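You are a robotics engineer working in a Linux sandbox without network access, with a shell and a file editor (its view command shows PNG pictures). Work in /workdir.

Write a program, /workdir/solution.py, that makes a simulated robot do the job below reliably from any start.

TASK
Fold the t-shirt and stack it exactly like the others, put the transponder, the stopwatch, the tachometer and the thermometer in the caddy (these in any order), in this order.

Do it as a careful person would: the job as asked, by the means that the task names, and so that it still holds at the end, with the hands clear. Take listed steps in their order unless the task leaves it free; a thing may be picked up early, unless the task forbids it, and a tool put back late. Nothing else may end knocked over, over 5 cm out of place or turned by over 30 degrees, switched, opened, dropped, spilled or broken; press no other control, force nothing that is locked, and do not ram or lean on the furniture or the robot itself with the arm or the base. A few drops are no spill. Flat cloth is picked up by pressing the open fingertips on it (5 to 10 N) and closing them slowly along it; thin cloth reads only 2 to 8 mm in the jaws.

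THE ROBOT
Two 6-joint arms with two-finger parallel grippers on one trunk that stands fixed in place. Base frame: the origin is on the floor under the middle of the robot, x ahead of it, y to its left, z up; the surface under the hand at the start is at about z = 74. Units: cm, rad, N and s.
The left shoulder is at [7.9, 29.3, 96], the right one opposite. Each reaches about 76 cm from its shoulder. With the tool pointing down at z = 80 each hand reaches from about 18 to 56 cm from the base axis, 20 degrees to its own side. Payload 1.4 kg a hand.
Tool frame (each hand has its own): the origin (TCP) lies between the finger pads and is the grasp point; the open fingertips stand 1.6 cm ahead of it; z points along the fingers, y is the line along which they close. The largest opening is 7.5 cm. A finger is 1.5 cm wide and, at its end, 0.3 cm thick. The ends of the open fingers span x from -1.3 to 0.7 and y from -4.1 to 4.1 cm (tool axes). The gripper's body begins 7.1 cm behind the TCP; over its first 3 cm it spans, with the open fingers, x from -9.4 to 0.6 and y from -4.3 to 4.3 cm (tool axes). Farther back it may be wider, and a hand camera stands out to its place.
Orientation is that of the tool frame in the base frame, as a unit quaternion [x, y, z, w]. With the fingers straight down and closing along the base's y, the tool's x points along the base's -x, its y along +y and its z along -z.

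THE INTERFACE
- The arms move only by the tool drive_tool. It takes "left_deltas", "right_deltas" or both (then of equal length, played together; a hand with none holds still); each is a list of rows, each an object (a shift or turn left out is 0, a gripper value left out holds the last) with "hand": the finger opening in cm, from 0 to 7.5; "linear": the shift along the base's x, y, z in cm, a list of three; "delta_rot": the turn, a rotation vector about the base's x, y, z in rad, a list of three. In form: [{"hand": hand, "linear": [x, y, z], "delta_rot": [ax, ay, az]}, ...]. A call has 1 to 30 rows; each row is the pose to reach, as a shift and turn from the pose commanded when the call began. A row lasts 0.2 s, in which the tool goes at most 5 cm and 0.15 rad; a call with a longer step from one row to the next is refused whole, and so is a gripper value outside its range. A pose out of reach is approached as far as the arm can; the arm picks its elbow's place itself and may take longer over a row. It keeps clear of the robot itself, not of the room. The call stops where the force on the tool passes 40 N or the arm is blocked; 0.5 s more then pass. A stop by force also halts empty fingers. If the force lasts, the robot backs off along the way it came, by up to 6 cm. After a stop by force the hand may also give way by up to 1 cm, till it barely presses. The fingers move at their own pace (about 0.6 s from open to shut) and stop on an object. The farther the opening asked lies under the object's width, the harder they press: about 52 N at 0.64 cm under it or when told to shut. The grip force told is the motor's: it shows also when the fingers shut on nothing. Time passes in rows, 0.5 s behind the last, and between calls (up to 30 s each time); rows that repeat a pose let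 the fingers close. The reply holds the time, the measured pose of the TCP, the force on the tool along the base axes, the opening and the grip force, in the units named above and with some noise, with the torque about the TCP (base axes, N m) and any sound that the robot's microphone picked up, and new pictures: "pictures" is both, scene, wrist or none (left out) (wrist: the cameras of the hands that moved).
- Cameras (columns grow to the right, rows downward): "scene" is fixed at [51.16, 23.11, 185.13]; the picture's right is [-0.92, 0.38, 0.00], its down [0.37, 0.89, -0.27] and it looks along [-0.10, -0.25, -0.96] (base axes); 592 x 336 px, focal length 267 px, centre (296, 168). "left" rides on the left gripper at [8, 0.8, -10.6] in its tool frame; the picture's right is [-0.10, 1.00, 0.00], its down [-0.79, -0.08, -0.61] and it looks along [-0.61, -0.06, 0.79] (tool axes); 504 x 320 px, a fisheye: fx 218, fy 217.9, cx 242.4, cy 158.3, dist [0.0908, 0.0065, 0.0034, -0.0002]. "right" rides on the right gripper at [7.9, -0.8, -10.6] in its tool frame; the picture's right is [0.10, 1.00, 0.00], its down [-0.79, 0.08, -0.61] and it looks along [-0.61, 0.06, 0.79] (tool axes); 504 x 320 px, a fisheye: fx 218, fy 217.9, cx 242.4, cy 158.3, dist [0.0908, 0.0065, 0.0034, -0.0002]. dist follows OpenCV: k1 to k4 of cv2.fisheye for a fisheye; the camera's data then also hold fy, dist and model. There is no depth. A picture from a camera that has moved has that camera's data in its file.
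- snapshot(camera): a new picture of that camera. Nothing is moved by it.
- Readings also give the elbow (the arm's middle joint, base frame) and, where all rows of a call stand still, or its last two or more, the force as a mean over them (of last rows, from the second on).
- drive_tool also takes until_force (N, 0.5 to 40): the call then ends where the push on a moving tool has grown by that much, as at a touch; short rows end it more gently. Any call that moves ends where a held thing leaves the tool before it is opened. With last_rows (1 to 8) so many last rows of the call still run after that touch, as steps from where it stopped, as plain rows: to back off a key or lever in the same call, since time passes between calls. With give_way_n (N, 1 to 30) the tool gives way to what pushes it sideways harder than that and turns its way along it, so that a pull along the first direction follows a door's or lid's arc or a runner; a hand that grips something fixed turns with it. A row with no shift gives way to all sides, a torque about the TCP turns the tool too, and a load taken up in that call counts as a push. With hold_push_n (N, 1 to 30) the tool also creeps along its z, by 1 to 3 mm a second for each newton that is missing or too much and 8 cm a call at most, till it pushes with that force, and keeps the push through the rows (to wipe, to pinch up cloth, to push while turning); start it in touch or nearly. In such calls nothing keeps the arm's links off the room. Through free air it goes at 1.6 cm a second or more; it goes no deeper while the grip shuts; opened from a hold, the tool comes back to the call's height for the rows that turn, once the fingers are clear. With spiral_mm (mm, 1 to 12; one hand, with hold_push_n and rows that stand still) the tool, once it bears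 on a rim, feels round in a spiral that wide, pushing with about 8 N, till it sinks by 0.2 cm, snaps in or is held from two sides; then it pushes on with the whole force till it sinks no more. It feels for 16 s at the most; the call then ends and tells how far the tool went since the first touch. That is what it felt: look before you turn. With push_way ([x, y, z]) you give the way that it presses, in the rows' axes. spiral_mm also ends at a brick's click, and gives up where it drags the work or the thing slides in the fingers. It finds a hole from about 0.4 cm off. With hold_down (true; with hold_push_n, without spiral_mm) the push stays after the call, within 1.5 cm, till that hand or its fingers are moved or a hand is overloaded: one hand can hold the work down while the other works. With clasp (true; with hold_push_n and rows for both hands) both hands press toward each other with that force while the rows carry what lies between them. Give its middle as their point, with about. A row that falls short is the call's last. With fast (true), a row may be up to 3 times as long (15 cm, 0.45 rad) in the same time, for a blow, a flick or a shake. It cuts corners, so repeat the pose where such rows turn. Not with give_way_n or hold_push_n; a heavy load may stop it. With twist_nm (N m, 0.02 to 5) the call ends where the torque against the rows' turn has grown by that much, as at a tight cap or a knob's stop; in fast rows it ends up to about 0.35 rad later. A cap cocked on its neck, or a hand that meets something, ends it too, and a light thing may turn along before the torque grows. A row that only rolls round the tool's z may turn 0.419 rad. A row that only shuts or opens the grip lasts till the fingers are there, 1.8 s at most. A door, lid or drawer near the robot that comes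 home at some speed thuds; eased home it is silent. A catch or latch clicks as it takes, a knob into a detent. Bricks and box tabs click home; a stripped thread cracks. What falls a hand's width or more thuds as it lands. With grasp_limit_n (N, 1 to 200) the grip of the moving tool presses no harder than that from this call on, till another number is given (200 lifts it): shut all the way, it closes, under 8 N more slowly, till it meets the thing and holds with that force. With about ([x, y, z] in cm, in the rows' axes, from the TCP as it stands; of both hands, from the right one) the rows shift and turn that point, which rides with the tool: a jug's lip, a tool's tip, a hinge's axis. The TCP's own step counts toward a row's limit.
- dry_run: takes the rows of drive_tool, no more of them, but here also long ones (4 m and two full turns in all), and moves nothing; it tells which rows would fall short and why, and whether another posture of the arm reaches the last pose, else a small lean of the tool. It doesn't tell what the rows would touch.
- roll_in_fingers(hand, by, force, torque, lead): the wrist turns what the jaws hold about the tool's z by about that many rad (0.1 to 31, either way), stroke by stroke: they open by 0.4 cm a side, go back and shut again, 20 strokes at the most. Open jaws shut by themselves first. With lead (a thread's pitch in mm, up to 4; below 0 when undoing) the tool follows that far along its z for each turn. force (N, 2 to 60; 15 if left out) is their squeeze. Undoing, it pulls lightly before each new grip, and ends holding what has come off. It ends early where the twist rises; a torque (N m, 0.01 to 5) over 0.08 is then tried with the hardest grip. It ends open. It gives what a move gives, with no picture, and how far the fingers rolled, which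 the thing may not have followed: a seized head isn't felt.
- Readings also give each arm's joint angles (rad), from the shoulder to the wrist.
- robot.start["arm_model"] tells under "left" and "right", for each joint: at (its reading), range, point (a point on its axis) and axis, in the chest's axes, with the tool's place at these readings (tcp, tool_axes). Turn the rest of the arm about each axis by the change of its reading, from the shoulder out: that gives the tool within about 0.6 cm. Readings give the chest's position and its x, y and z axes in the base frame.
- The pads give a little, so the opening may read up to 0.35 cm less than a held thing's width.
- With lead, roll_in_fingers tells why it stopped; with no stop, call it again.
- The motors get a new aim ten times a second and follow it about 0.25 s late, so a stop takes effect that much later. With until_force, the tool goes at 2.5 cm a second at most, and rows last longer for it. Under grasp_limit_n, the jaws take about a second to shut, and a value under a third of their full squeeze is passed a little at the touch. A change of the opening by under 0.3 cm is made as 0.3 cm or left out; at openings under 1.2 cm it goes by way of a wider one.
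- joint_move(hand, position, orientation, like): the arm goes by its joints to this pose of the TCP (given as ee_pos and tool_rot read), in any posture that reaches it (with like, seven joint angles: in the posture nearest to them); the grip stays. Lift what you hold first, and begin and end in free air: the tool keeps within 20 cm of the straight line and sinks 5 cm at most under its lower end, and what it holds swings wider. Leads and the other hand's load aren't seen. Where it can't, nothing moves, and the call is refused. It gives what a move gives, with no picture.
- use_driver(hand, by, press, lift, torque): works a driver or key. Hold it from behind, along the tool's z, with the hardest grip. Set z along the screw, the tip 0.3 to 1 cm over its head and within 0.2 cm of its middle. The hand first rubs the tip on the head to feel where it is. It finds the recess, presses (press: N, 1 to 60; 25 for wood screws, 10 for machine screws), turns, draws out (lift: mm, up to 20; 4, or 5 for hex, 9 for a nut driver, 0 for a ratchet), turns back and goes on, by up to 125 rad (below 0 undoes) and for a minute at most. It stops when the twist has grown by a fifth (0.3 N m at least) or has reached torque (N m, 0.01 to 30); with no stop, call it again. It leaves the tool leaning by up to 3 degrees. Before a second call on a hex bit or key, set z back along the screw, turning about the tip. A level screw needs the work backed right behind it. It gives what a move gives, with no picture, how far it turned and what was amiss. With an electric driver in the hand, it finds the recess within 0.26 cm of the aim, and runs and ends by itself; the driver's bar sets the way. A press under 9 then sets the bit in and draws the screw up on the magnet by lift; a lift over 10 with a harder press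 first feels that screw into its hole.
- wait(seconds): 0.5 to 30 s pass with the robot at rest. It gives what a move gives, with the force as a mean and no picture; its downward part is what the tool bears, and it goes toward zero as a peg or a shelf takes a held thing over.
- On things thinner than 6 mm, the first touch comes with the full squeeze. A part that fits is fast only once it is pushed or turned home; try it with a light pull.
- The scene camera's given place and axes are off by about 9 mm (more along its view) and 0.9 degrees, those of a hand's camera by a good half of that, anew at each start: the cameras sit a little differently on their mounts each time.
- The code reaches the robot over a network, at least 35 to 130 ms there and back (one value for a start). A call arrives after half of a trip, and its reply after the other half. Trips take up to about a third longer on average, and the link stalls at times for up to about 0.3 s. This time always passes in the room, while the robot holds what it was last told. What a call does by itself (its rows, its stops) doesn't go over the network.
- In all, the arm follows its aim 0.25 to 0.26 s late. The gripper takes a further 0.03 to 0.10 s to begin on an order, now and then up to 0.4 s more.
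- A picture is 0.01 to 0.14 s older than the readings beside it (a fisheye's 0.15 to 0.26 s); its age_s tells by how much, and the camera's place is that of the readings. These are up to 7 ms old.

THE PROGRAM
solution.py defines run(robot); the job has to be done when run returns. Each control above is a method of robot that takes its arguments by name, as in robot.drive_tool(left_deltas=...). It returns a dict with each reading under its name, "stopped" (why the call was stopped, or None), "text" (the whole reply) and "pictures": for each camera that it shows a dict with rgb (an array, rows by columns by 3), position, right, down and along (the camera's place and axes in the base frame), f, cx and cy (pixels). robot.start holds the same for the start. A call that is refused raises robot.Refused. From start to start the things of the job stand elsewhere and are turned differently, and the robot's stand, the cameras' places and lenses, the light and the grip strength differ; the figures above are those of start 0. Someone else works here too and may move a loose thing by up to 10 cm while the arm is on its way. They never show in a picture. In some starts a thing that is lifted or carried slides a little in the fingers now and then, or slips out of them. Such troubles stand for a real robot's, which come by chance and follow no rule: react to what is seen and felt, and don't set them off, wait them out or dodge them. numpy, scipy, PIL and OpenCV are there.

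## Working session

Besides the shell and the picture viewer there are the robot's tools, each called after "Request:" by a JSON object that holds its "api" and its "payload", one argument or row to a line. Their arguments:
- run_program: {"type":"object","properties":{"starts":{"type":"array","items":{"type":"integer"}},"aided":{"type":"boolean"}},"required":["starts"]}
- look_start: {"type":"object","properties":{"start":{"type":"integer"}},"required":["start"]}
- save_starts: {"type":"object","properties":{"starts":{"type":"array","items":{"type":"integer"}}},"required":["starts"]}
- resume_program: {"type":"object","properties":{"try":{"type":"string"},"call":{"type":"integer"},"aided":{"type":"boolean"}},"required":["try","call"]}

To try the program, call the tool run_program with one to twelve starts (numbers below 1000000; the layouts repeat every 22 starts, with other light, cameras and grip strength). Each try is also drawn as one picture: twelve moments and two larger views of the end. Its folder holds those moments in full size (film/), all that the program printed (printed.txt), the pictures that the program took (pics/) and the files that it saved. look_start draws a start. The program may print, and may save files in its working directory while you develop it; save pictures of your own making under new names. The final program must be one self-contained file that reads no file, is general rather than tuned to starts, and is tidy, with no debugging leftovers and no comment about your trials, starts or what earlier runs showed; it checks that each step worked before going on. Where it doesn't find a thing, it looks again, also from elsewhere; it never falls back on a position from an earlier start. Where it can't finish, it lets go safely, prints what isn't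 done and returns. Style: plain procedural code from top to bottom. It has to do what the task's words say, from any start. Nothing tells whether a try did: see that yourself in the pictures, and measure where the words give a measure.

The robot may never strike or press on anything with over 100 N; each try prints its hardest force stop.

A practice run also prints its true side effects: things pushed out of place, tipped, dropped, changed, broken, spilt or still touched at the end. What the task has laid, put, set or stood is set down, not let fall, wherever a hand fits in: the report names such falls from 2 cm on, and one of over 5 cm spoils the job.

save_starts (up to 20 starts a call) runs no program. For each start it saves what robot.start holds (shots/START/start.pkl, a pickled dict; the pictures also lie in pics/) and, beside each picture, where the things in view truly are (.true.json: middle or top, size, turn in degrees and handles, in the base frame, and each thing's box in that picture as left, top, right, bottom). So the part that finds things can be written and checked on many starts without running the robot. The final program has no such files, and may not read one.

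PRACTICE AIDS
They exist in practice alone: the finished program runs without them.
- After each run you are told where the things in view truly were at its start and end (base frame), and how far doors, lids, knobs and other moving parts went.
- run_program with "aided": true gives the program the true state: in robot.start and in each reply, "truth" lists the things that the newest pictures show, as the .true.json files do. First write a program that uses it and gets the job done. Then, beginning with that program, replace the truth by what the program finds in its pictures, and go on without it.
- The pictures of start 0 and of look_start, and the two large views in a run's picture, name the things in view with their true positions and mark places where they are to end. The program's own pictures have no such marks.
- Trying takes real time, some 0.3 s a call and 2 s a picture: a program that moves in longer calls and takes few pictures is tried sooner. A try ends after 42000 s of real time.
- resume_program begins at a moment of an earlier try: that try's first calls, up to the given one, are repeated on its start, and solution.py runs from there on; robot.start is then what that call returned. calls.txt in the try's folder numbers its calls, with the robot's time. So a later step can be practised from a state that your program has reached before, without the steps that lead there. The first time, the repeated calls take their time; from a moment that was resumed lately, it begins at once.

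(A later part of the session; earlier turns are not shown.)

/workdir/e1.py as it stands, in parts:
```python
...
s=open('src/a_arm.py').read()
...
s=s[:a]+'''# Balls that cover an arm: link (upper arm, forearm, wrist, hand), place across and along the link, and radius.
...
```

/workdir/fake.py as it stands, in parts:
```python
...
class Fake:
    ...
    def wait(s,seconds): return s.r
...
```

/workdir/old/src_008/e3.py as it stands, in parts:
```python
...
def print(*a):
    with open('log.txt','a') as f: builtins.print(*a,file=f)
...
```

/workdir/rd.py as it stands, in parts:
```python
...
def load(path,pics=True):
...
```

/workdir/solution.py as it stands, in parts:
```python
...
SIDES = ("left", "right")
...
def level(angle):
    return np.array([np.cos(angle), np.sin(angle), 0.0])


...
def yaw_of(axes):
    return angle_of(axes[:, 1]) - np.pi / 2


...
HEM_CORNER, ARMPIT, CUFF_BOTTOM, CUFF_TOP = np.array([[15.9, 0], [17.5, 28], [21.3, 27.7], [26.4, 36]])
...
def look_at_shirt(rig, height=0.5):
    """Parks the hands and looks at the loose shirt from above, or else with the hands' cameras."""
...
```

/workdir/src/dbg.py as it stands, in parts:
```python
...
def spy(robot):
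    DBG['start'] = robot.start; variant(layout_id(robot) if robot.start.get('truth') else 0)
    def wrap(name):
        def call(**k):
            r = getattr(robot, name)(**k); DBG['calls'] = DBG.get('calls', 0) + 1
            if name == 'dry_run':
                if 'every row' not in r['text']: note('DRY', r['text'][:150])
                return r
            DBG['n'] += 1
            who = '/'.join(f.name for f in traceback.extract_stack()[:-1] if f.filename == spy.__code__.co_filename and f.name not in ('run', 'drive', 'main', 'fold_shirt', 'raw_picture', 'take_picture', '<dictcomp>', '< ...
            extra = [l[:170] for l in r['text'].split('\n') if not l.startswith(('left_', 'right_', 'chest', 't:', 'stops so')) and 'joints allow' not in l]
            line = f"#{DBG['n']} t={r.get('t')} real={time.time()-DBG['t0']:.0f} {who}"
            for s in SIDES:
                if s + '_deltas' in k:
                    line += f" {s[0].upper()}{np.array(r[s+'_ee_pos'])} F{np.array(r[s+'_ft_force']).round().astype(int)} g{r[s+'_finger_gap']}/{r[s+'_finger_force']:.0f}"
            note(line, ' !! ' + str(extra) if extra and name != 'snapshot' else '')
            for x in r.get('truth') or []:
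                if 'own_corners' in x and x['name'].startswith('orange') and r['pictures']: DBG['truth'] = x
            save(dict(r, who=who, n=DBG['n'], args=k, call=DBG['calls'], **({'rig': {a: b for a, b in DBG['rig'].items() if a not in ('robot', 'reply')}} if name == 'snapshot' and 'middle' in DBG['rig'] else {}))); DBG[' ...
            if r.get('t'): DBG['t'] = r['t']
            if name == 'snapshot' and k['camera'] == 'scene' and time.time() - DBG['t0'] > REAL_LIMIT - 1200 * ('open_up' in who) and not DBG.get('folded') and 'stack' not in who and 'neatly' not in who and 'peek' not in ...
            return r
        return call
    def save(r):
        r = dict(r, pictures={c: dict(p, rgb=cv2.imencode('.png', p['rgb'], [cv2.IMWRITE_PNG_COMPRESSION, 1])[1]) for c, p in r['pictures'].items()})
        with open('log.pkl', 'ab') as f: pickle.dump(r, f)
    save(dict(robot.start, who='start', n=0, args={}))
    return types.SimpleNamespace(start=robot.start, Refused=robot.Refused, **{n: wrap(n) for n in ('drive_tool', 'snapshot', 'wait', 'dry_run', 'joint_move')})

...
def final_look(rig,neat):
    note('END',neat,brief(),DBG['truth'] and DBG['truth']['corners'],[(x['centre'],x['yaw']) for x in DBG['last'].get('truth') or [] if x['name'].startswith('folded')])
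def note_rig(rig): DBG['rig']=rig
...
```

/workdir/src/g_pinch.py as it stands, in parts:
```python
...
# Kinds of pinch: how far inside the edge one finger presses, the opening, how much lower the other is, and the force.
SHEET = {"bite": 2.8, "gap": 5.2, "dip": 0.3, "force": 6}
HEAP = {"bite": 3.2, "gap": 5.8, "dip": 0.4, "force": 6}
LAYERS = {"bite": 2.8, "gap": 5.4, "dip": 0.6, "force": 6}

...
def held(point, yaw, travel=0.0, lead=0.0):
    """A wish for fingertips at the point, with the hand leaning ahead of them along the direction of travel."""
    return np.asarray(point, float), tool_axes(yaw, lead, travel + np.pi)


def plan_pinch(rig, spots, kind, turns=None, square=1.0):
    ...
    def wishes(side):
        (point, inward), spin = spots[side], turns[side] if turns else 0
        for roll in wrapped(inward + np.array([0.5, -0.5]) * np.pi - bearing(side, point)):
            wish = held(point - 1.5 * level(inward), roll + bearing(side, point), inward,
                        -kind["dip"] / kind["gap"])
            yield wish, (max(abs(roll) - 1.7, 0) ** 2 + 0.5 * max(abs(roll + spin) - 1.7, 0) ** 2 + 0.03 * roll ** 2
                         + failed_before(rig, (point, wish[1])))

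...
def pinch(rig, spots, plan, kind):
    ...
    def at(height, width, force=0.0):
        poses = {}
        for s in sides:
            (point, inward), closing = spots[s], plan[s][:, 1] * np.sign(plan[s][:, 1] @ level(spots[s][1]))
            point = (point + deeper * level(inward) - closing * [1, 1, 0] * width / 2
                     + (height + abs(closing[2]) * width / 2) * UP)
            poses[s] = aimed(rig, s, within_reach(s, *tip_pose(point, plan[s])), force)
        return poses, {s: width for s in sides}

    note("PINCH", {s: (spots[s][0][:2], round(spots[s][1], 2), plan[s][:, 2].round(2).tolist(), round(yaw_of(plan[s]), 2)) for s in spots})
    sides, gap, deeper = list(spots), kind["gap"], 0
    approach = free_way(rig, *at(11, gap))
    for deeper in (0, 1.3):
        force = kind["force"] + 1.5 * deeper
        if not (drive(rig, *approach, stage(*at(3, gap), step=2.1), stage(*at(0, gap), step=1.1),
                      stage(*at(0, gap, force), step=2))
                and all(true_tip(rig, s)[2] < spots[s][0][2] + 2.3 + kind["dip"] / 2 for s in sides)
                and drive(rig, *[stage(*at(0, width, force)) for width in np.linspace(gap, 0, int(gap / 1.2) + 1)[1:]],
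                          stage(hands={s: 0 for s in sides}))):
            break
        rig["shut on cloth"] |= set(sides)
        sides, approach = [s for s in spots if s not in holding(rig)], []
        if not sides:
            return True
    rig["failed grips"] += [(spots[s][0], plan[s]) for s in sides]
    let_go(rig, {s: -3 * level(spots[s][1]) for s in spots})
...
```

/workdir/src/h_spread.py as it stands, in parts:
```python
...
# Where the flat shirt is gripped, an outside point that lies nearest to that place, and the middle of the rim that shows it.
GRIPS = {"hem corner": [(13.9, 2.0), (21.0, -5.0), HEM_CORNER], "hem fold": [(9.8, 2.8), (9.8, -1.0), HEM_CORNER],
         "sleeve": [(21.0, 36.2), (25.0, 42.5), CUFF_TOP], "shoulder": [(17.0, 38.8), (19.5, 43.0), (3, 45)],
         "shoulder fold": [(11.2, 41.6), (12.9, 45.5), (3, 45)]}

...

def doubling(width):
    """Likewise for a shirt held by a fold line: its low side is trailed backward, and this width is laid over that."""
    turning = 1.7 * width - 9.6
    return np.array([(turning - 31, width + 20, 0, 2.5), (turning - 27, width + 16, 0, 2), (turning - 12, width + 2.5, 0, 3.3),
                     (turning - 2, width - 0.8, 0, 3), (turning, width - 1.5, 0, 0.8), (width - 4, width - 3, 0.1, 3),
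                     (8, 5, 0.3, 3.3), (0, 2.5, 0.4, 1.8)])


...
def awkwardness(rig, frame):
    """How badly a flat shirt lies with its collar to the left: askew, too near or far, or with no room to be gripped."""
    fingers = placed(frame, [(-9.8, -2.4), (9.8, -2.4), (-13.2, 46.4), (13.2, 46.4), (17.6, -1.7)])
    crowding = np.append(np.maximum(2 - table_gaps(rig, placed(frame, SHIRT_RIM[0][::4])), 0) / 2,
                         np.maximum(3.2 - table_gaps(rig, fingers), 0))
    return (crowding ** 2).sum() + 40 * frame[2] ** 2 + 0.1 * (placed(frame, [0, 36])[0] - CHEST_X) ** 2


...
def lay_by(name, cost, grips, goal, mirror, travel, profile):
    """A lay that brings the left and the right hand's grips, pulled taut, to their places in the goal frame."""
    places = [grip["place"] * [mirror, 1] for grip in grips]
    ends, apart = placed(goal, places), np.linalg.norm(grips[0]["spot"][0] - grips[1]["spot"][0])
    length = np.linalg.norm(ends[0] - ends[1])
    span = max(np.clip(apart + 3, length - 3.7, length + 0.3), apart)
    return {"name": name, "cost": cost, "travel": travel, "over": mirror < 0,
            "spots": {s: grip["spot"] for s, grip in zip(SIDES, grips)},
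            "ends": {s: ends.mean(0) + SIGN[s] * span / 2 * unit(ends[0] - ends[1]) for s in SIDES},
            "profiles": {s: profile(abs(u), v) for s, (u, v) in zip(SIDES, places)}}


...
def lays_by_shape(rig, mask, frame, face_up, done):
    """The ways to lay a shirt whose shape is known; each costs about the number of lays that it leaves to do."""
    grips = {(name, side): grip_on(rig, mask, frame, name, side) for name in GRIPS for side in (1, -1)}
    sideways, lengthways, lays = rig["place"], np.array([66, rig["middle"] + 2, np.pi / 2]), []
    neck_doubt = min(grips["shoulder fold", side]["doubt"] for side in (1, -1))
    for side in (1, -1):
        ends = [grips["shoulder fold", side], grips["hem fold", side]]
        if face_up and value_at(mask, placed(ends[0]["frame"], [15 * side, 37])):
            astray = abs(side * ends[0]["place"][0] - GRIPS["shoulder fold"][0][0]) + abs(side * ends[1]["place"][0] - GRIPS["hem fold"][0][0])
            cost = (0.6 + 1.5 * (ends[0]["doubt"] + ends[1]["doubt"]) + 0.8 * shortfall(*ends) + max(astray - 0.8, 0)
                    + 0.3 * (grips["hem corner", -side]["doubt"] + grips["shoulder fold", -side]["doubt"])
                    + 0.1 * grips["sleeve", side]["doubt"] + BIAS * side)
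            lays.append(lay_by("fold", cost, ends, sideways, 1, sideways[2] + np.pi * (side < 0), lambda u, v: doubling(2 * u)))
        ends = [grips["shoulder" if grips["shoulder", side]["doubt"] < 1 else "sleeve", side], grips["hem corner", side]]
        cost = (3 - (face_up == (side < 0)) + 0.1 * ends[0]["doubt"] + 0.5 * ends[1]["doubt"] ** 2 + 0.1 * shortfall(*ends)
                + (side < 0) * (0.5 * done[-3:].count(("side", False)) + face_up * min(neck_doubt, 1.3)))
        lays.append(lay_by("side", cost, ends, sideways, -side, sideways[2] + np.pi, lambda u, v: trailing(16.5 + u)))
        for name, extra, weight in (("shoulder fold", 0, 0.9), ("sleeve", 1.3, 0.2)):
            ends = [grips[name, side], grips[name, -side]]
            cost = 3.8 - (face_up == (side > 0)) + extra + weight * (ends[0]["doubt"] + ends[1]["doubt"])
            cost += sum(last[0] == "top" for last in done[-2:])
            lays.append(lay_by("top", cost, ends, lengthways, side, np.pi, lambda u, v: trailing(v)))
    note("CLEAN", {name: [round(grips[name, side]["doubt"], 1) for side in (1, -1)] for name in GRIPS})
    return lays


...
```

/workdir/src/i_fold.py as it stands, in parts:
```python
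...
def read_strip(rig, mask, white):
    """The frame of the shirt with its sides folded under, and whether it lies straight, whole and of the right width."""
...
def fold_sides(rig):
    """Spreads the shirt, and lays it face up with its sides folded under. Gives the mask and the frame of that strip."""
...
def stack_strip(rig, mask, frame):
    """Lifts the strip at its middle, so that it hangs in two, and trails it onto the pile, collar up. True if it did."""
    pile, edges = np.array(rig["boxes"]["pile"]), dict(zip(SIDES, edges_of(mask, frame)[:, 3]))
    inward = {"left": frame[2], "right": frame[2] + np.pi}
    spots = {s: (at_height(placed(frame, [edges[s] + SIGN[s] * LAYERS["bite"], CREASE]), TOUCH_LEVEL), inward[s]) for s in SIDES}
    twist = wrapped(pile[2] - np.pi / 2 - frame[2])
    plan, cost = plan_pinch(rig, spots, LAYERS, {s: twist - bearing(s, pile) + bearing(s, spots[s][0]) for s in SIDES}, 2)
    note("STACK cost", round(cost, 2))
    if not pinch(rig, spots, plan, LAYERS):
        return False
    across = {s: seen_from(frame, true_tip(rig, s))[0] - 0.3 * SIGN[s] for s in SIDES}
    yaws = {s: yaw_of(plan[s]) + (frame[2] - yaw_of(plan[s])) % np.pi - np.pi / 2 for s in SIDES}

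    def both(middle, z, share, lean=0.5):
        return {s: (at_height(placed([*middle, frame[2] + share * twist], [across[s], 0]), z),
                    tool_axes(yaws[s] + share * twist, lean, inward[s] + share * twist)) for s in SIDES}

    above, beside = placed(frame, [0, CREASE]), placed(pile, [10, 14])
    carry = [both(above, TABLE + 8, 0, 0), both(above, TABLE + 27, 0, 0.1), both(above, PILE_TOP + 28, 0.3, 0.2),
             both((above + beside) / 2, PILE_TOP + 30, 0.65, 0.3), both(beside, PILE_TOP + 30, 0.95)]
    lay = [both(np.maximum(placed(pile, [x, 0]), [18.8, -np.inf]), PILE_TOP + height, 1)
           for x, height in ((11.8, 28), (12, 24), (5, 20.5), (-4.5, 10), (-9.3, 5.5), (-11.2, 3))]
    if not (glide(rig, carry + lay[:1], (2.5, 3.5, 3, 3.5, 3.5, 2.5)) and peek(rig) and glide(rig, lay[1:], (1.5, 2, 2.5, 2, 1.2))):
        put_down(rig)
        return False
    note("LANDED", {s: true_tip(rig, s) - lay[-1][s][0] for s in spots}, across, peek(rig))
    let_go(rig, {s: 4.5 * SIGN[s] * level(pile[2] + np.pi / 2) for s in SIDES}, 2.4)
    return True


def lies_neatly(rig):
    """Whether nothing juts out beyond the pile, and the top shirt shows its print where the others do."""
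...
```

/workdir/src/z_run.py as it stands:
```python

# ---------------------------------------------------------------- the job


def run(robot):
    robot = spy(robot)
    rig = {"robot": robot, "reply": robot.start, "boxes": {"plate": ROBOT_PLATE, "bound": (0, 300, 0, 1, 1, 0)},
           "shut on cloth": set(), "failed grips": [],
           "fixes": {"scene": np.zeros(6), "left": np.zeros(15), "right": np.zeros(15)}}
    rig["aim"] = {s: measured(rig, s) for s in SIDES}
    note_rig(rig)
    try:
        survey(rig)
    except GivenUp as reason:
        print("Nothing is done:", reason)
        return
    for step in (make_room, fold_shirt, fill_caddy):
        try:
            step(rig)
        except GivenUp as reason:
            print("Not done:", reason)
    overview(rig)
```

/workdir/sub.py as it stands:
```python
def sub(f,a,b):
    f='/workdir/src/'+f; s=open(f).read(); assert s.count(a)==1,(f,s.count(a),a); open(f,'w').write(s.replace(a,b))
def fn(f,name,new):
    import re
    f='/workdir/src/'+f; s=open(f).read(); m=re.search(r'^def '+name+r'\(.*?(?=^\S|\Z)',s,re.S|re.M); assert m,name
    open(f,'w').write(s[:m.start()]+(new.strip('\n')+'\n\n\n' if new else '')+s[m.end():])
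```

```bash
cd /workdir && grep -h -E "take_off_pile|stack_strip/(pinch|glide)" runs/019_start{23,25,26,31,32}/log.txt | sed 's/real=//; s/  */ /g' | cut -c1-200; ls old; ls runs | sed 's/_start.*//' | uniq -c | tr '\n' ' '; cat notes* NOTES* 2>/dev/null | head -50
```

```text
#122 t=285.2 6933 stack_strip/pinch L[33.1 -1.6 75.8] F[ 3 -4 8] g5.4/0 R[52.9 -2.3 76.4] F[-7 -1 5] g5.36/0 
#123 t=287.1 6998 stack_strip/pinch L[35.1 -1.9 75.6] F[-1 -2 10] g0.21/60 R[51.1 -1.9 76.5] F[3 1 6] g0.53/9 
#124 t=294.2 7296 stack_strip/glide L[ 37.9 -20.4 108.4] F[ 2 -4 3] g0.21/60 R[ 39.1 -38.1 108.8] F[1 0 0] g0.49/6 
#125 t=296.1 7391 stack_strip/glide L[ 39.1 -29.4 106. ] F[-1 4 -1] g0.21/60 R[ 39.7 -47.5 107.7] F[-1 2 -2] g0.34/60 
#129 t=302.3 7727 stack_strip/glide L[ 19.4 -28.9 81.7] F[ 2 -3 0] g0.21/60 R[ 18.9 -47.3 82.2] F[ 1 -3 0] g0.34/60 
#141 t=317.3 8483 take_off_pile/pinch R[ 34.2 -47. 80.6] F[-1 -1 5] g5.19/0 
#142 t=318.9 8553 take_off_pile/pinch R[ 34.4 -45.5 80.4] F[-1 -1 6] g0.46/10 
#143 t=321.9 8668 take_off_pile R[ 34.7 -37. 121.9] F[-2 1 -7] g0.44/9 
#144 t=325.3 8769 take_off_pile/open_up/take_far_end L[33. 20.4 98. ] F[ 0 -1 1] g7.03/0 R[ 47.2 4.1 134.5] F[-1 -1 -3] g0.44/8 
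#145 t=326.4 8792 take_off_pile/open_up/take_far_end/settle 
#146 t=None 8794 take_off_pile/open_up/take_far_end 
#147 t=329.5 8860 take_off_pile/open_up/take_far_end R[ 47.1 -25.5 104.8] F[-1 0 -2] g0.44/8 
#148 t=None 8862 take_off_pile/open_up/take_far_end 
#149 t=334.1 8951 take_off_pile/open_up/take_far_end/pinch L[45.2 1.2 75.8] F[0 0 4] g5.83/0 
#150 t=335.7 8991 take_off_pile/open_up/take_far_end/pinch L[45.4 -1. 75.9] F[ 6 -2 6] g0.34/60 
#151 t=342.2 9128 take_off_pile/open_up/glide L[26. 18.7 77.6] F[0 2 2] g0.32/60 R[ 26.7 -23.7 78.1] F[-1 -2 1] g0.44/9 
#152 t=346.0 9231 take_off_pile/open_up/let_go L[21.3 18.8 87.6] F[ 2 0 -1] g3.53/0 R[ 21.9 -23.6 88. ] F[-2 2 1] g3.53/0 
#99 t=226.8 5490 stack_strip/pinch L[38.7 8.2 76.2] F[-1 1 9] g5.38/0 R[57.7 11.2 79. ] F[-4 -3 8] g5.38/0 
#100 t=229.0 5545 stack_strip/pinch L[40.3 8.7 76. ] F[-3 0 8] g0.32/6 R[54.6 11. 76.9] F[-2 -2 7] g0.35/51 
#101 t=236.7 5833 stack_strip/glide L[ 39.6 -11. 109.5] F[-4 5 -5] g0.22/56 R[ 40.8 -28.5 109.6] F[ 2 1 -2] g0.35/51 
#102 t=238.6 5913 stack_strip/glide L[ 41.4 -22.7 108. ] F[-3 4 -1] g0.22/56 R[ 41.1 -40.2 107.9] F[-3 3 -3] g0.35/50 
#106 t=244.8 6182 stack_strip/glide L[ 20. -23.1 81.3] F[ 0 0 -1] g0.22/56 R[ 19.4 -39.3 81.2] F[-1 0 1] g0.35/50 
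#118 t=265.9 7288 take_off_pile/pinch R[ 35.2 -39.8 80.8] F[-2 2 6] g5.18/0 
#119 t=267.6 7434 take_off_pile/pinch R[ 35.4 -38.4 80.7] F[-1 -2 6] g0.53/11 
#120 t=270.7 7616 take_off_pile R[ 36. -29.4 121.8] F[-1 0 -6] g0.51/10 
#121 t=274.7 7798 take_off_pile/open_up/take_far_end L[33.1 28.9 97.7] F[0 2 2] g7.02/0 R[ 47.5 13.3 133.4] F[-2 -3 -4] g0.5/9 
#122 t=275.9 7858 take_off_pile/open_up/take_far_end/settle 
#123 t=None 7866 take_off_pile/open_up/take_far_end 
#124 t=279.3 8016 take_off_pile/open_up/take_far_end R[ 48.2 -16.2 103.6] F[-6 -1 -6] g0.5/9 
#125 t=None 8027 take_off_pile/open_up/take_far_end 
#126 t=283.8 8186 take_off_pile/open_up/take_far_end/pinch L[47.9 6.2 75.8] F[ 6 -3 6] g5.82/0 
#127 t=285.6 8272 take_off_pile/open_up/take_far_end/pinch L[47.1 4.1 75.8] F[-2 3 5] g0.26/56 
#128 t=292.0 8543 take_off_pile/open_up/glide L[27.8 26.3 78.2] F[-1 -1 3] g0.26/56 R[ 26.4 -14.3 78.3] F[1 1 2] g0.5/9 
#129 t=295.9 8642 take_off_pile/open_up/let_go L[23.1 26.1 88.4] F[ 1 -1 -1] g3.55/0 R[ 21.5 -14.1 88.1] F[0 0 0] g3.5/0 
#109 t=236.6 5517 stack_strip/pinch L[34.3 -2.2 76.2] F[ 1 -2 7] g5.42/0 R[56. 0.6 76.2] F[-7 -2 6] g5.42/0 
#110 t=238.7 5582 stack_strip/pinch L[36. -2.1 76.1] F[-2 -1 8] g0.31/54 R[54.4 0.8 76.2] F[-5 -2 6] g0.22/50 
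#111 t=245.8 5861 stack_strip/glide L[ 39.4 -25.7 108.7] F[ 4 -8 4] g0.28/53 R[ 40.5 -45.4 108.7] F[-1 4 -2] g0.22/50 
#112 t=247.1 5904 stack_strip/glide L[ 40.3 -32.1 107.2] F[ 4 -8 1] g0.28/53 R[ 40.8 -52.1 107.7] F[ 1 -2 2] g0.22/50 
#116 t=253.8 6201 stack_strip/glide L[ 19.9 -33.1 82.7] F[ 2 -1 0] g0.25/52 R[ 19. -52.2 82.5] F[0 6 0] g0.22/50 
#128 t=269.2 6382 take_off_pile/pinch R[ 35.3 -50. 80.5] F[0 1 6] g5.18/0 
#129 t=270.8 6523 take_off_pile/pinch R[ 35.6 -48.8 80.3] F[ 0 -3 4] g0.71/33 
#130 t=273.6 6718 take_off_pile R[ 35.5 -40. 121.6] F[-3 0 -5] g0.68/32 
#131 t=277.0 6878 take_off_pile/open_up/take_far_end L[32.8 18.6 98.1] F[0 0 1] g7.01/0 R[ 47.1 2.3 133.9] F[3 2 3] g0.68/31 
#132 t=278.1 6926 take_off_pile/open_up/take_far_end/settle 
#133 t=None 6930 take_off_pile/open_up/take_far_end 
#134 t=281.8 7035 take_off_pile/open_up/take_far_end R[ 47. -27.7 92.6] F[-2 0 -1] g0.68/31 
#135 t=None 7038 take_off_pile/open_up/take_far_end 
#136 t=285.8 7273 take_off_pile/open_up/take_far_end/pinch L[48.3 2. 75.7] F[-7 5 5] g5.8/0 
#137 t=287.4 7378 take_off_pile/open_up/take_far_end/pinch L[47.7 -0. 75.9] F[ 8 -3 8] g0.28/58 
#138 t=289.7 7522 take_off_pile/open_up/glide L[ 46.4 5.7 108.3] F[-5 2 -3] g0.28/58 R[ 46.7 -25.6 107. ] F[-3 0 -4] g0.68/31 
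#139 t=291.7 7609 take_off_pile/open_up/let_go R[ 46.3 -31.6 116.3] F[-4 1 -6] g3.47/0 
#140 t=296.4 7780 take_off_pile/open_up/take_far_end L[ 47.3 -11.1 134.3] F[ 0 1 -2] g0.28/57 R[ 33. -27.4 97.8] F[ 1 -1 1] g6.97/0 
#141 t=297.4 7815 take_off_pile/open_up/take_far_end/settle 
#142 t=None 7819 take_off_pile/open_up/take_far_end 
#143 t=300.3 7921 take_off_pile/open_up/take_far_end L[ 46.9 18.2 109.1] F[ 6 -3 4] g0.28/58 
#144 t=None 7924 take_off_pile/open_up/take_far_end 
#145 t=304.5 8077 take_off_pile/open_up/take_far_end/pinch R[ 47.2 -14.2 75.9] F[4 2 7] g5.77/0 
#146 t=306.2 8147 take_off_pile/open_up/take_far_end/pinch R[ 47.2 -11.9 76. ] F[-3 -3 7] g0.4/38 
#147 t=312.4 8440 take_off_pile/open_up/glide L[26.6 16.4 78.5] F[ 1 -3 -2] g0.28/58 R[ 26.2 -25.8 77.6] F[0 0 0] g0.37/37 
#148 t=315.4 8512 take_off_pile/open_up/let_go L[21.8 16.4 88.5] F[ 1 -2 0] g3.47/0 R[ 21.5 -25.6 87.7] F[-1 2 0] g3.47/0 
#84 t=207.8 4725 stack_strip/pinch L[33.7 6.2 76.3] F[-1 2 5] g5.41/0 R[53.1 6.7 76. ] F[3 2 6] g5.36/0 
#85 t=209.8 4816 stack_strip/pinch L[35.6 6.1 76.3] F[ 0 -3 9] g0.5/8 R[52. 6.9 75.9] F[5 1 7] g0.31/6 
#86 t=217.5 5144 stack_strip/glide L[ 41.1 -21.7 107. ] F[-4 7 -4] g0.3/52 R[ 41.4 -39.4 107.5] F[0 1 0] g0.19/52 
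#87 t=218.5 5178 stack_strip/glide L[ 41.5 -23.9 107. ] F[ 5 -8 2] g0.3/52 R[ 41.7 -41.7 107.2] F[1 0 0] g0.19/52 
#91 t=225.2 5437 stack_strip/glide L[ 20.9 -23.5 82.1] F[0 0 0] g0.29/52 R[ 19.9 -40.4 82.4] F[-1 1 0] g0.19/52 
#103 t=241.0 6123 take_off_pile/pinch R[ 35.7 -39.7 80.2] F[1 0 5] g5.17/0 
#104 t=243.3 6212 take_off_pile/pinch R[ 36. -38.2 80. ] F[ 2 -2 5] g0.37/6 
#105 t=246.3 6342 take_off_pile R[ 37.1 -30.4 121.9] F[-1 0 -3] g0.37/6 
#106 t=250.0 6504 take_off_pile/open_up/take_far_end L[33. 29.2 98.2] F[ 1 -1 1] g6.96/0 R[ 47.1 12.8 134.1] F[-2 -2 -3] g0.37/5 
#107 t=251.2 6540 take_off_pile/open_up/take_far_end/settle 
#108 t=None 6546 take_off_pile/open_up/take_far_end 
#109 t=254.4 6671 take_off_pile/open_up/take_far_end R[ 47. -16.9 109.2] F[-7 -1 -5] g0.37/6 
#110 t=None 6678 take_off_pile/open_up/take_far_end 
#111 t=258.5 6829 take_off_pile/open_up/take_far_end/pinch L[42.8 11.2 75.7] F[0 1 6] g5.75/0 
#112 t=260.3 6907 take_off_pile/open_up/take_far_end/pinch L[42.5 9.3 75.9] F[0 2 8] g0.36/16 
#113 t=267.2 7145 take_off_pile/open_up/glide L[27.2 26.9 78. ] F[0 0 2] g0.34/14 R[ 26.9 -15.2 78.2] F[ 2 -1 1] g0.26/52 
#114 t=270.8 7299 take_off_pile/open_up/let_go L[22.5 27. 88.1] F[ 1 -2 2] g3.54/0 R[ 22.1 -15.1 88.1] F[1 1 0] g3.46/0 
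#142 t=342.9 6868 stack_strip/pinch L[39.9 15.9 76.8] F[-2 4 13] g5.43/0 R[59.4 14.9 77.4] F[-4 -4 8] g5.4/0 
#143 t=346.1 6993 stack_strip/pinch L[42. 15.5 76.3] F[-4 0 8] g0.27/44 R[57.7 15.7 76.1] F[ 1 -2 7] g0.18/57 
#144 t=353.1 7275 stack_strip/glide L[ 39.2 -4. 109.5] F[-4 4 -5] g0.27/43 R[ 41. -21.9 108.4] F[4 0 1] g0.18/57 
#145 t=354.5 7357 stack_strip/glide L[ 40.9 -13.2 108.4] F[-5 6 -5] g0.27/43 R[ 41.1 -31.2 107.3] F[2 0 1] g0.18/57 
#149 t=360.5 7724 stack_strip/glide L[ 19.8 -14. 82. ] F[-4 3 0] g0.27/42 R[ 19.8 -31.4 81.9] F[-1 0 1] g0.18/57 
#161 t=375.0 7987 take_off_pile/pinch R[ 35.3 -27.7 80.4] F[-1 0 4] g5.19/0 
#162 t=376.6 8080 take_off_pile/pinch R[ 35.4 -26.4 80.3] F[-1 -3 6] g0.54/9 
#163 t=379.5 8234 take_off_pile R[ 35.8 -18.1 121.7] F[2 0 0] g0.51/8 
#164 t=383.0 8373 take_off_pile/open_up/take_far_end L[32.9 37. 98.1] F[2 1 1] g7.02/0 R[ 47.5 21.2 134.1] F[-6 -8 -6] g0.51/8 
#165 t=384.1 8411 take_off_pile/open_up/take_far_end/settle 
#166 t=None 8414 take_off_pile/open_up/take_far_end 
#167 t=387.6 8509 take_off_pile/open_up/take_far_end R[46.9 -9. 99.9] F[-4 -2 -1] g0.51/8 
#168 t=None 8512 take_off_pile/open_up/take_far_end 
#169 t=392.0 8644 take_off_pile/open_up/take_far_end/pinch L[43.7 14. 75.8] F[-5 2 4] g5.79/0 
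#170 t=393.6 8691 take_off_pile/open_up/take_far_end/pinch L[43.9 11.6 75.9] F[-2 2 5] g0.27/34 
#171 t=396.3 8770 take_off_pile/open_up/glide L[ 46.3 31. 107.8] F[-5 -2 -4] g0.27/34 R[ 46.7 -7. 107.3] F[-6 -4 -5] g0.51/8 
#172 t=398.8 8830 take_off_pile/open_up/let_go R[ 46.5 -13.2 116.7] F[-5 -2 -6] g3.51/0 
#173 t=403.3 8926 take_off_pile/open_up/take_far_end L[ 47. 7.2 134.4] F[ 3 -2 4] g0.27/34 R[33.1 -9. 98.3] F[1 0 1] g7.02/0 
#174 t=404.3 8947 take_off_pile/open_up/take_far_end/settle 
#175 t=None 8949 take_off_pile/open_up/take_far_end 
#176 t=407.2 9005 take_off_pile/open_up/take_far_end L[ 47. 36.7 109.2] F[-6 0 -5] g0.27/34 
#177 t=None 9007 take_off_pile/open_up/take_far_end 
#178 t=411.4 9088 take_off_pile/open_up/take_far_end/pinch R[45.9 6.1 76.1] F[-5 -3 6] g5.82/0 
#179 t=413.2 9118 take_off_pile/open_up/take_far_end/pinch R[46.4 8. 76.2] F[-2 -4 9] g0.3/26 
#180 t=419.5 9283 take_off_pile/open_up/glide L[26.6 35.2 78.1] F[1 1 2] g0.27/34 R[26.9 -6.8 78.5] F[1 1 1] g0.27/26 
#181 t=423.2 9366 take_off_pile/open_up/let_go L[21.8 35.2 88.5] F[ 2 -1 -1] g3.45/0 R[22.1 -6.8 88.5] F[ 1 3 -1] g3.48/0 
010
017
018
019
src_008
src_010
      1 003       1 004       6 005       6 006      12 007      12 008      12 009      12 010       4 011       2 012       1 013       1 014      12 015      12 016      12 017      12 018      12 019 
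```

```bash
cd /workdir && cat > q2.py <<'E'
import re,glob,numpy as np,sys,collections
for run in sys.argv[1:]:
 D=collections.defaultdict(list)
 for f in sorted(glob.glob(f'runs/{run}_start*/log.txt')):
  t0=r0=0
  for m in re.finditer(r'^#\d+ t=(\S+) real=(\d+) (\S*)',open(f).read(),re.M):
    r=float(m[2])
    if m[1]!='None':
      t=float(m[1]); D[m[3]].append((t-t0,r-r0)); t0=t
    r0=r
 print(run,*[f"{k[-32:]}:{len(v)}x{np.mean(v,0)[0]:.1f}s@{np.sum(v,0)[1]/np.sum(v,0)[0]:.0f}" for k,v in sorted(D.items(),key=lambda kv:-np.sum(kv[1],0)[1])[:(12 if run=='019' else 4)]],sep='\n   ')
E
python q2.py 011 012 013 014 015 019
```

```text
011
012
013
014
015
   fill_caddy/take_instrument:269x2.7s@2
   at_instruments/overview/withdraw:121x3.3s@2
   make_room/take_instrument:86x2.5s@2
   fill_caddy/set_down:49x2.9s@3
019
   fold_sides/lay_anew/glide:158x5.5s@41
   fold_sides/lay_anew/pinch:214x3.7s@21
   fold_sides/open_up/take_far_end:36x3.8s@55
   fold_sides/lay_anew/let_go:77x2.9s@25
   fold_sides/pick_up_corner/pinch:41x3.1s@43
   sides/open_up/take_far_end/pinch:34x3.0s@49
   fold_sides/open_up/glide:17x5.4s@47
   stack_strip/glide:15x5.1s@43
   fill_caddy/take_instrument:252x2.5s@4
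   fold_sides/open_up/let_go:17x3.2s@35
   ke_off_pile/open_up/take_far_end:14x3.6s@34
   old_sides/look_at_shirt/withdraw:130x3.1s@4
```

```bash
cd /workdir && ls runs | head -30 | tr '\n' ' '; for d in runs/003* runs/004* runs/013* runs/014*; do echo $d; ls $d; grep -h -o "t=[0-9.]* real=[0-9]*" $d/*.txt | awk 'NR%4==0' | tail -8 | tr '\n' ';'; done
```

```text
003_start0 004_start0 005_start1 005_start2 005_start3 005_start4 005_start5 005_start6 006_start1 006_start10 006_start13 006_start2 006_start5 006_start6 007_start11 007_start12 007_start14 007_start15 007_start16 007_start17 007_start18 007_start19 007_start20 007_start7 007_start8 007_start9 008_start0 008_start1 008_start10 008_start11 runs/003_start0
calls.txt
film
film.png
pics
printed.txt
solution.py
runs/004_start0
calls.txt
film
film.png
pics
printed.txt
solution.py
runs/013_start4
calls.txt
film
film.png
pics
printed.txt
solution.py
runs/014_start5
calls.txt
film
film.png
pics
printed.txt
solution.py
```

```bash
cd /workdir && for d in runs/003* runs/004* runs/013* runs/014* runs/012_start*; do echo $d $(stat -c %y $d/solution.py | cut -c12-19) $(stat -c %y $d/film.png | cut -c12-19) $(tail -1 $d/calls.txt | cut -c1-80); grep -c real $d/printed.txt;  grep -h -o "t=[0-9.]* real=[0-9]*" $d/printed.txt | awk 'NR%3==0' | tail -7 | tr '\n' ';'; echo; done
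```

```text
runs/003_start0 10:44:54 00:00:00 7 8.7 s dry_run
0

runs/004_start0 10:54:52 00:00:00 14 21.5 s snapshot
10

runs/013_start4 19:33:51 00:00:00 15 5.7 s snapshot
0

runs/014_start5 19:34:48 00:00:00 15 5.0 s snapshot
0

runs/012_start3 19:16:58 00:00:00 253 150.4 s dry_run
0

runs/012_start9 19:16:56 00:00:00 288 144.3 s dry_run
0
```

```bash
cd /workdir && grep real runs/004*/printed.txt | cut -c1-100; grep -h real runs/005_start1/printed.txt | cut -c1-80 | head -14;  grep -h real runs/007_start7/*.txt | cut -c1-80 | head -14
```

```text
t 1.6 real 5 None []
t 2.8 real 16 None []
t 5.2 real 68 None []
t 6.9 real 109 None []
t 8.9 real 153 None []
t 11.4 real 213 None []
t 15.2 real 304 None []
t 18.0 real 381 None []
t 19.2 real 411 None []
t 21.4 real 458 None []
#1 t=2.4 real=10  L[30.1 28.  99.9] F[ 0  1 -1] g0.0/44 R[ 28.  -26.1  99.8] F[1
#2 t=5.0 real=18  L[51.3 32.9 86. ] F[-2  0  0] g0.0/44 R[ 33.  -32.2  88.4] F[0
#3 t=7.5 real=25  L[43.  28.5 83.7] F[3 0 0] g0.0/44 R[ 31.1 -24.3  88.1] F[0 0 
#4 t=9.6 real=32  L[35.9 27.4 98.7] F[ 1  1 -1] g0.0/45 R[ 29.9 -20.2  98.9] F[ 
#5 t=11.7 real=37  L[ 28.3  27.  102. ] F[ 1 -1  0] g7.01/0 R[44.1  4.7 93. ] F[
#6 t=14.5 real=164  R[44.1  5.2 82.1] F[-1 -1  1] g0.67/35 
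#7 t=17.8 real=344  L[ 33.5  15.4 103.1] F[ 2 -1  2] g7.01/0 R[ 50.    6.5 133.3
#8 t=None real=352 take_lowest_point/take_picture 
#9 t=19.6 real=446 take_lowest_point L[ 39.6  10.8 115.7] F[-2  1 -3] g7.01/0 
#10 t=None real=457 take_lowest_point/take_picture 
#11 t=21.1 real=536 take_lowest_point L[ 39.8  10.6 107.5] F[ 1 -1  2] g7.01/0 
#12 t=None real=545 take_lowest_point/take_picture 
#13 t=24.2 real=722 take_lowest_point L[ 49.5   5.1 102.1] F[-1  0  1] g0.35/58 
#14 t=28.3 real=876 hand_over L[ 50.3   6.2 133. ] F[2 0 2] g0.35/58 R[ 35.2  -6
```

```bash
cd /workdir && cat build.sh sub.py rd.py replay.py t6.py; sed -n '105,112p' runs/019_start31/calls.txt; python - <<'E'
from rd import *
L=load('runs/019_start31'); print(L[73]['call'],L[73]['who'],L[73]['rig'].keys(),L[73].keys())
E
```

```text
cd /workdir; cat src/[a-k]_*.py src/dbg.py src/var.py src/z_run.py > solution.py; python3 -c "import ast;ast.parse(open('solution.py').read())"
def sub(f,a,b):
    f='/workdir/src/'+f; s=open(f).read(); assert s.count(a)==1,(f,s.count(a),a); open(f,'w').write(s.replace(a,b))
def fn(f,name,new):
    import re
    f='/workdir/src/'+f; s=open(f).read(); m=re.search(r'^def '+name+r'\(.*?(?=^\S|\Z)',s,re.S|re.M); assert m,name
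    open(f,'w').write(s[:m.start()]+(new.strip('\n')+'\n\n\n' if new else '')+s[m.end():])
import pickle,cv2,numpy as np
def load(path,pics=True):
    out=[]
    with open(path+'/log.pkl','rb') as f:
        while True:
            try: r=pickle.load(f)
            except EOFError: break
            if pics:
                for p in r['pictures'].values(): p['rgb']=cv2.imdecode(p['rgb'],cv2.IMREAD_UNCHANGED)
            out.append(r)
    return out
def shirt(r):
    for x in r.get('truth') or []:
        if 'own_corners' in x and x['name'].startswith('orange'): return x
# replays a log's replies to the program (pictures and readings), for checking perception offline
import sys; sys.path.insert(0,'/workdir')
from rd import *
class End(Exception): pass
class Replay:
    Refused=End
    def __init__(s,L): s.L=L; s.i=0; s.start=L[0]
    def nxt(s,**k):
        s.i+=1
        if s.i>=len(s.L): raise End
        return s.L[s.i]
    drive_tool=snapshot=wait=nxt
    def dry_run(s,**k): return dict(text='every row')
def program():
    ns={}; exec(compile(open('/workdir/solution.py').read(),'sol','exec'),ns); ns['note']=lambda *a:None; ns['note_survey']=lambda r:None; ns['variant'](0); return ns
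def new_rig(ns,robot):
    rig={"robot": robot, "reply": robot.start, "boxes": {"plate": ns['ROBOT_PLATE'],"bound":(0,300,0,1,1,0)}, "shut on cloth": set(),"failed grips":[],"fixes": {"scene": np.zeros(6), "left": np.zeros(15), "right": np.zeros(15)}}
    rig['aim']={s:ns['measured'](rig,s) for s in ns['SIDES']}; return rig
def surveyed(ns,L):
    rig=new_rig(ns,Replay(L)); pics=[]; rp=ns['raw_picture']
    ns['raw_picture']=lambda r,c:(pics.append(rp(r,c)),pics[-1])[1]
    try: ns['survey'](rig)
    except (End,ns['GivenUp']) as e: print('ended',e)
    ns['raw_picture']=rp; return rig,pics
import sys,time,os; sys.path.insert(0,'/workdir')
import numpy as np,pickle
from fake import *
from replay import program
ns=program(); globals().update({k:v for k,v in ns.items() if not k.startswith('__')})
ns['JOINT_STIFFNESS']*=1e3
V='-v' in sys.argv
if V: ns['note']=print
ns['peek']=ns['final_look']=lambda *r:True
ns['hanging_length']=lambda p,t:48; ns['find_pile']=lambda *a:None
ns['take_picture']=lambda r,c:r['robot'].start['pictures']['scene']
def poly(fr,P): return covered(placed(fr,np.array(P,float)))
for st in map(int,[a for a in sys.argv[1:] if a!='-v']):
    f,rig=true_rig(ns,st); rng=np.random.default_rng(st+int(os.environ.get('SEED',0))); y=rig['middle']; [rig['boxes'].pop(n) for n in SLOTS if rig['boxes'][n][1]<y+30]; ns['variant'](st)
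    P=rig['boxes']['pile']; rig['boxes']['basket']=(P[0]+31.5,P[1]+1,0,15.5,12,84.5)
    S=dict(mask=np.linalg.norm(PLAN-[44,y],axis=2)<11,white=np.zeros(PLAN.shape[:2],bool),k=0,seq=[])
    print('--',st,'middle',round(y,1),'pile',np.array(P[:3]))
    def sm(rig,p,h=0):
        if rig['shut on cloth']:
            h=list(rig['shut on cloth'])[0]; return poly(np.array([47,y,0]),[[-6,-14*SIGN[h]],[6,-14*SIGN[h]],[6,20*SIGN[h]],[-6,20*SIGN[h]]]),None
        return S['mask'],S['white']
    def put(fr,up,shape=SHIRT): S.update(fr=fr,up=up,mask=poly(fr,shape),white=poly(fr,CORNERS*4+[0,29])&bool(up))
    def ou(rig,h):
        if os.environ.get('OPEN'): open_up(rig,h)
        else: let_go(rig,{h:0})
        a=rng.uniform(-2.6,-.5); put(np.r_[[44,y]-placed([0,0,a],[0,33]),a],rng.integers(2)); S['seq'].append(f"{a:.1f}")
    def la(rig,lay):
        t=f.r['t']; ok=lay_anew(rig,lay); S['seq'].append(f"{lay['name']}{'*'*int(lay['over'])}({f.r['t']-t:.0f})")
        if not ok: print('   NO LAY',S['fr']); return False
        put(np.array([66,y+2,np.pi/2]) if lay['name']=='top' else rig['place'],bool(S['up'])!=lay['over'],np.clip(SHIRT,[-10.6,0],[10.6,99]) if lay['name']=='fold' else SHIRT); return True
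    def ln(rig):
        lies_neatly(rig); S['k']+=1; return S['k']>1-st%2 or not os.environ.get('OPEN')
    ns.update(shirt_mask=sm,open_up=ou,lay_anew=la,lies_neatly=ln)
    t=time.time()
    try: ns['fold_shirt'](rig)
    except GivenUp as e: print('   GIVEN UP',e)
    print('   sim',f.r['t'],'cpu',round(time.time()-t,1),*S['seq'])
105 153.9 s dry_run
106 158.3 s drive_tool
107 158.4 s dry_run
108 160.6 s drive_tool
109 161.1 s dry_run
110 167.9 s drive_tool
111 168.0 s dry_run
112 171.3 s drive_tool
117 fold_sides/look_at_shirt dict_keys(['boxes', 'shut on cloth', 'failed grips', 'fixes', 'aim', 'middle', 'place']) dict_keys(['stopped', 'text', 'taken', 'truth', 'pictures', 'who', 'n', 'args', 'call', 'rig'])
```

```bash
cd /workdir && sed -n '117,118p' runs/019_start31/calls.txt && python - <<'E'
from sub import *
sub('h_spread.py','"hem fold": [(9.8, 2.8), (9.8, -1.0), HEM_CORNER]','"hem fold": [(8.4, 2.8), (8.4, -1.0), HEM_CORNER]')
sub('h_spread.py','[(11.2, 41.6), (12.9, 45.5), (3, 45)]','[(7.5, 43.1), (9.0, 47.2), (3, 45)]')
fn('h_spread.py','doubling','''
def doubling(turning):
    """Likewise for a shirt held by a fold line: its low side is trailed so far backward, and its middle laid over that."""
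    return np.array([(turning - 31, 38.3, 0, 2.5), (turning - 27, 34.3, 0, 2), (turning - 12, 20.8, 0, 3.3),
                     (turning - 2, 17.5, 0, 3), (turning, 16.8, 0, 0.8), (14.3, 15.3, 0.1, 3), (8, 5, 0.3, 3.3),
                     (0, 2.5, 0.4, 1.8)])
''')
sub('h_spread.py','lambda u, v: doubling(2 * u)','lambda u, v: doubling(22.3 + 0.1 * v)')
sub('h_spread.py','[(-9.8, -2.4), (9.8, -2.4), (-13.2, 46.4), (13.2, 46.4), (17.6, -1.7)]','[(-8.4, -2.4), (8.4, -2.4), (-9.3, 48), (9.3, 48), (17.6, -1.7)]')
sub('h_spread.py','span = max(np.clip(apart + 3, length - 3.7, length + 0.3), apart)','span = max(np.clip(apart + 3, length - 3.7, length + 0.3), apart) + 3 * (name == "fold")')
# symmetrical pinch
sub('g_pinch.py','''            point = (point + deeper * level(inward) - closing * [1, 1, 0] * width / 2
''','''            point = (point + (deeper * level(inward) - closing * [1, 1, 0] * width / 2) * (kind["dip"] > 0)
''')
sub('g_pinch.py','held(point - 1.5 * level(inward),','held(point - 1.5 * (kind["dip"] > 0) * level(inward),')
sub('i_fold.py','''TOUCH_LEVEL), inward[s]) for s in SIDES}''','''TOUCH_LEVEL), frame[2] + np.pi / 2 if RIDGE else inward[s]) for s in SIDES}''')
sub('i_fold.py','''(frame[2] - yaw_of(plan[s])) % np.pi''','''(frame[2] + RIDGE * np.pi / 2 - yaw_of(plan[s])) % np.pi''')
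sub('i_fold.py','''yaws[s] + share * twist, lean, inward''','''yaws[s] + share * twist, lean * LEAN, inward''')
sub('z_run.py','''    robot = spy(robot)
''','''    robot = spy(robot)
    if MODE != "full": return experiment(robot)
''')
E
cat > src/var.py <<'E'
MODE='full'; REAL_LIMIT=8000
BIAS=-0.15; RIDGE=1; LEAN=0.5
def variant(i):
    LAYERS.update(dict(bite=2.4,dip=0,gap=5.4) if RIDGE else dict(bite=2.8,dip=0.6))
def experiment(robot):
    import base64
    rig=pickle.loads(base64.b64decode(RIG)); rig.update(robot=robot); note_rig(rig); rig['reply']=robot.wait(seconds=0.5)
    global read_strip
    plain=read_strip; read_strip=lambda *a:(plain(*a)[0],True)
    if MODE=='stack':
        mask,white=look_at_shirt(rig,1.2); strip=mask,read_strip(rig,mask,white)[0]
    else: strip=fold_sides(rig)
    if MODE!='fold' and stack_strip(rig,*strip): final_look(rig,lies_neatly(rig))
E
sed -i "s/variant(layout_id(robot) if robot.start.get('truth') else 0)/variant(layout_id(robot) if robot.start.get('truth') and MODE=='full' else 0)/" src/dbg.py
cat > res.py <<'E'
# res.py try n 'python settings': builds solution.py for a resume from the snapshot n of that try
import sys,os,base64,pickle
from rd import *
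os.system('sh build.sh')
r=load('runs/'+sys.argv[1],False)[int(sys.argv[2])]
open('solution.py','a').write(f"\nRIG={base64.b64encode(pickle.dumps(r['rig'])).decode()!r}\n{sys.argv[3]}\n"); print('own call',r['call'],r['who'])
E
sh build.sh; export OMP_NUM_THREADS=1; python t6.py 0 1 2 3 4 5 6 7 8 9 10 > /tmp/a.txt 2>&1 & OMP_NUM_THREADS=1 python t6.py 11 12 13 14 15 16 17 18 19 20 21 >/tmp/b.txt 2>&1; wait; cat /tmp/a.txt /tmp/b.txt | cut -c1-200
```

```text
117 179.2 s snapshot
118 179.7 s dry_run
-- 0 middle 3.1 pile [ 30.4 -32.9   0.1]
   sim 103.8 cpu 3.8 -1.3 side*(20) side*(18) fold(17)
-- 1 middle -2.8 pile [ 28.9 -39.5   0. ]
   sim 79.4 cpu 2.8 -1.5 side(21) fold(17)
-- 2 middle 0.7 pile [ 29.7 -37.7  -0. ]
   sim 83.8 cpu 4.2 -2.1 top*(19) fold(19)
-- 3 middle 5.6 pile [ 30.1 -32.8   0. ]
   sim 83.6 cpu 4.1 -2.4 top*(19) fold(19)
-- 4 middle -4.4 pile [ 30.1 -42.8   0. ]
   sim 56.0 cpu 2.4 -0.6 fold(17)
-- 5 middle 6.0 pile [ 37.8 -32.    0.1]
   sim 84.6 cpu 4.3 -0.9 top*(19) fold(20)
-- 6 middle 0.9 pile [ 32.  -37.2  -0.1]
   sim 80.2 cpu 3.3 -1.5 side(21) fold(17)
-- 7 middle 5.9 pile [ 30.  -32.2   0. ]
   sim 104.4 cpu 3.9 -1.3 side*(20) side*(18) fold(17)
-- 8 middle -4.1 pile [ 29.  -42.2   0. ]
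   sim 82.4 cpu 3.8 -1.9 top*(19) fold(19)
-- 9 middle 5.5 pile [ 31.1 -33.   -0. ]
   sim 126.6 cpu 5.9 -0.8 top*(19) side(20) side*(19) fold(17)
-- 10 middle 14.0 pile [ 30.6 -21.    0.1]
   sim 81.4 cpu 5.3 -0.6 top*(18) fold(19)
-- 11 middle -2.8 pile [ 29.7 -39.5  -0. ]
   sim 126.8 cpu 6.0 -2.3 top*(19) side(20) side*(19) fold(17)
-- 12 middle 2.5 pile [ 30.1 -34.    0.1]
   sim 125.4 cpu 5.8 -2.1 top*(19) side(19) side*(19) fold(17)
-- 13 middle -3.1 pile [ 30.  -40.2   0.1]
   sim 124.8 cpu 5.6 -0.8 top*(18) side(20) side*(19) fold(17)
-- 14 middle -4.4 pile [ 30.1 -42.8   0. ]
   sim 124.2 cpu 5.7 -0.9 top*(19) side(20) side*(19) fold(16)
-- 15 middle 0.6 pile [ 30.1 -37.8   0. ]
   sim 102.2 cpu 4.0 -1.1 side*(20) side*(18) fold(16)
-- 16 middle 6.9 pile [ 29.4 -30.2   0.1]
   sim 124.4 cpu 5.8 -1.4 top*(18) side(19) side*(18) fold(17)
-- 17 middle -1.6 pile [ 34.7 -37.3   0.1]
   sim 83.6 cpu 4.5 -0.8 top*(19) fold(20)
-- 18 middle 8.3 pile [ 29.9 -27.5   0.1]
   sim 81.4 cpu 4.1 -1.8 top*(18) fold(19)
-- 19 middle 5.6 pile [ 30.1 -32.8   0. ]
   sim 82.6 cpu 4.0 -1.7 top*(19) fold(19)
-- 20 middle -4.3 pile [ 29.3 -42.6   0. ]
   sim 81.6 cpu 3.6 -2.0 top*(19) fold(19)
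-- 21 middle -3.1 pile [ 30.7 -40.3   0.1]
   sim 82.0 cpu 3.5 -1.0 top*(19) fold(19)
```

```bash
cd /workdir && python - <<'E'
from sub import *
sub('g_pinch.py','int(gap / 1.2) + 1','int(gap / kind["pace"]) + 1')
sub('g_pinch.py','"dip": 0.3, "force": 6}','"dip": 0.3, "force": 6, "pace": 1.2}')
sub('g_pinch.py','"dip": 0.4, "force": 6}','"dip": 0.4, "force": 6, "pace": 1.2}')
sub('g_pinch.py','"dip": 0.6, "force": 6}','"dip": 0.6, "force": 7, "pace": 0.75}')
E
python res.py 019_start31 73 "MODE='both'; REAL_LIMIT=2500"
```

```text
own call 117 fold_sides/look_at_shirt
```

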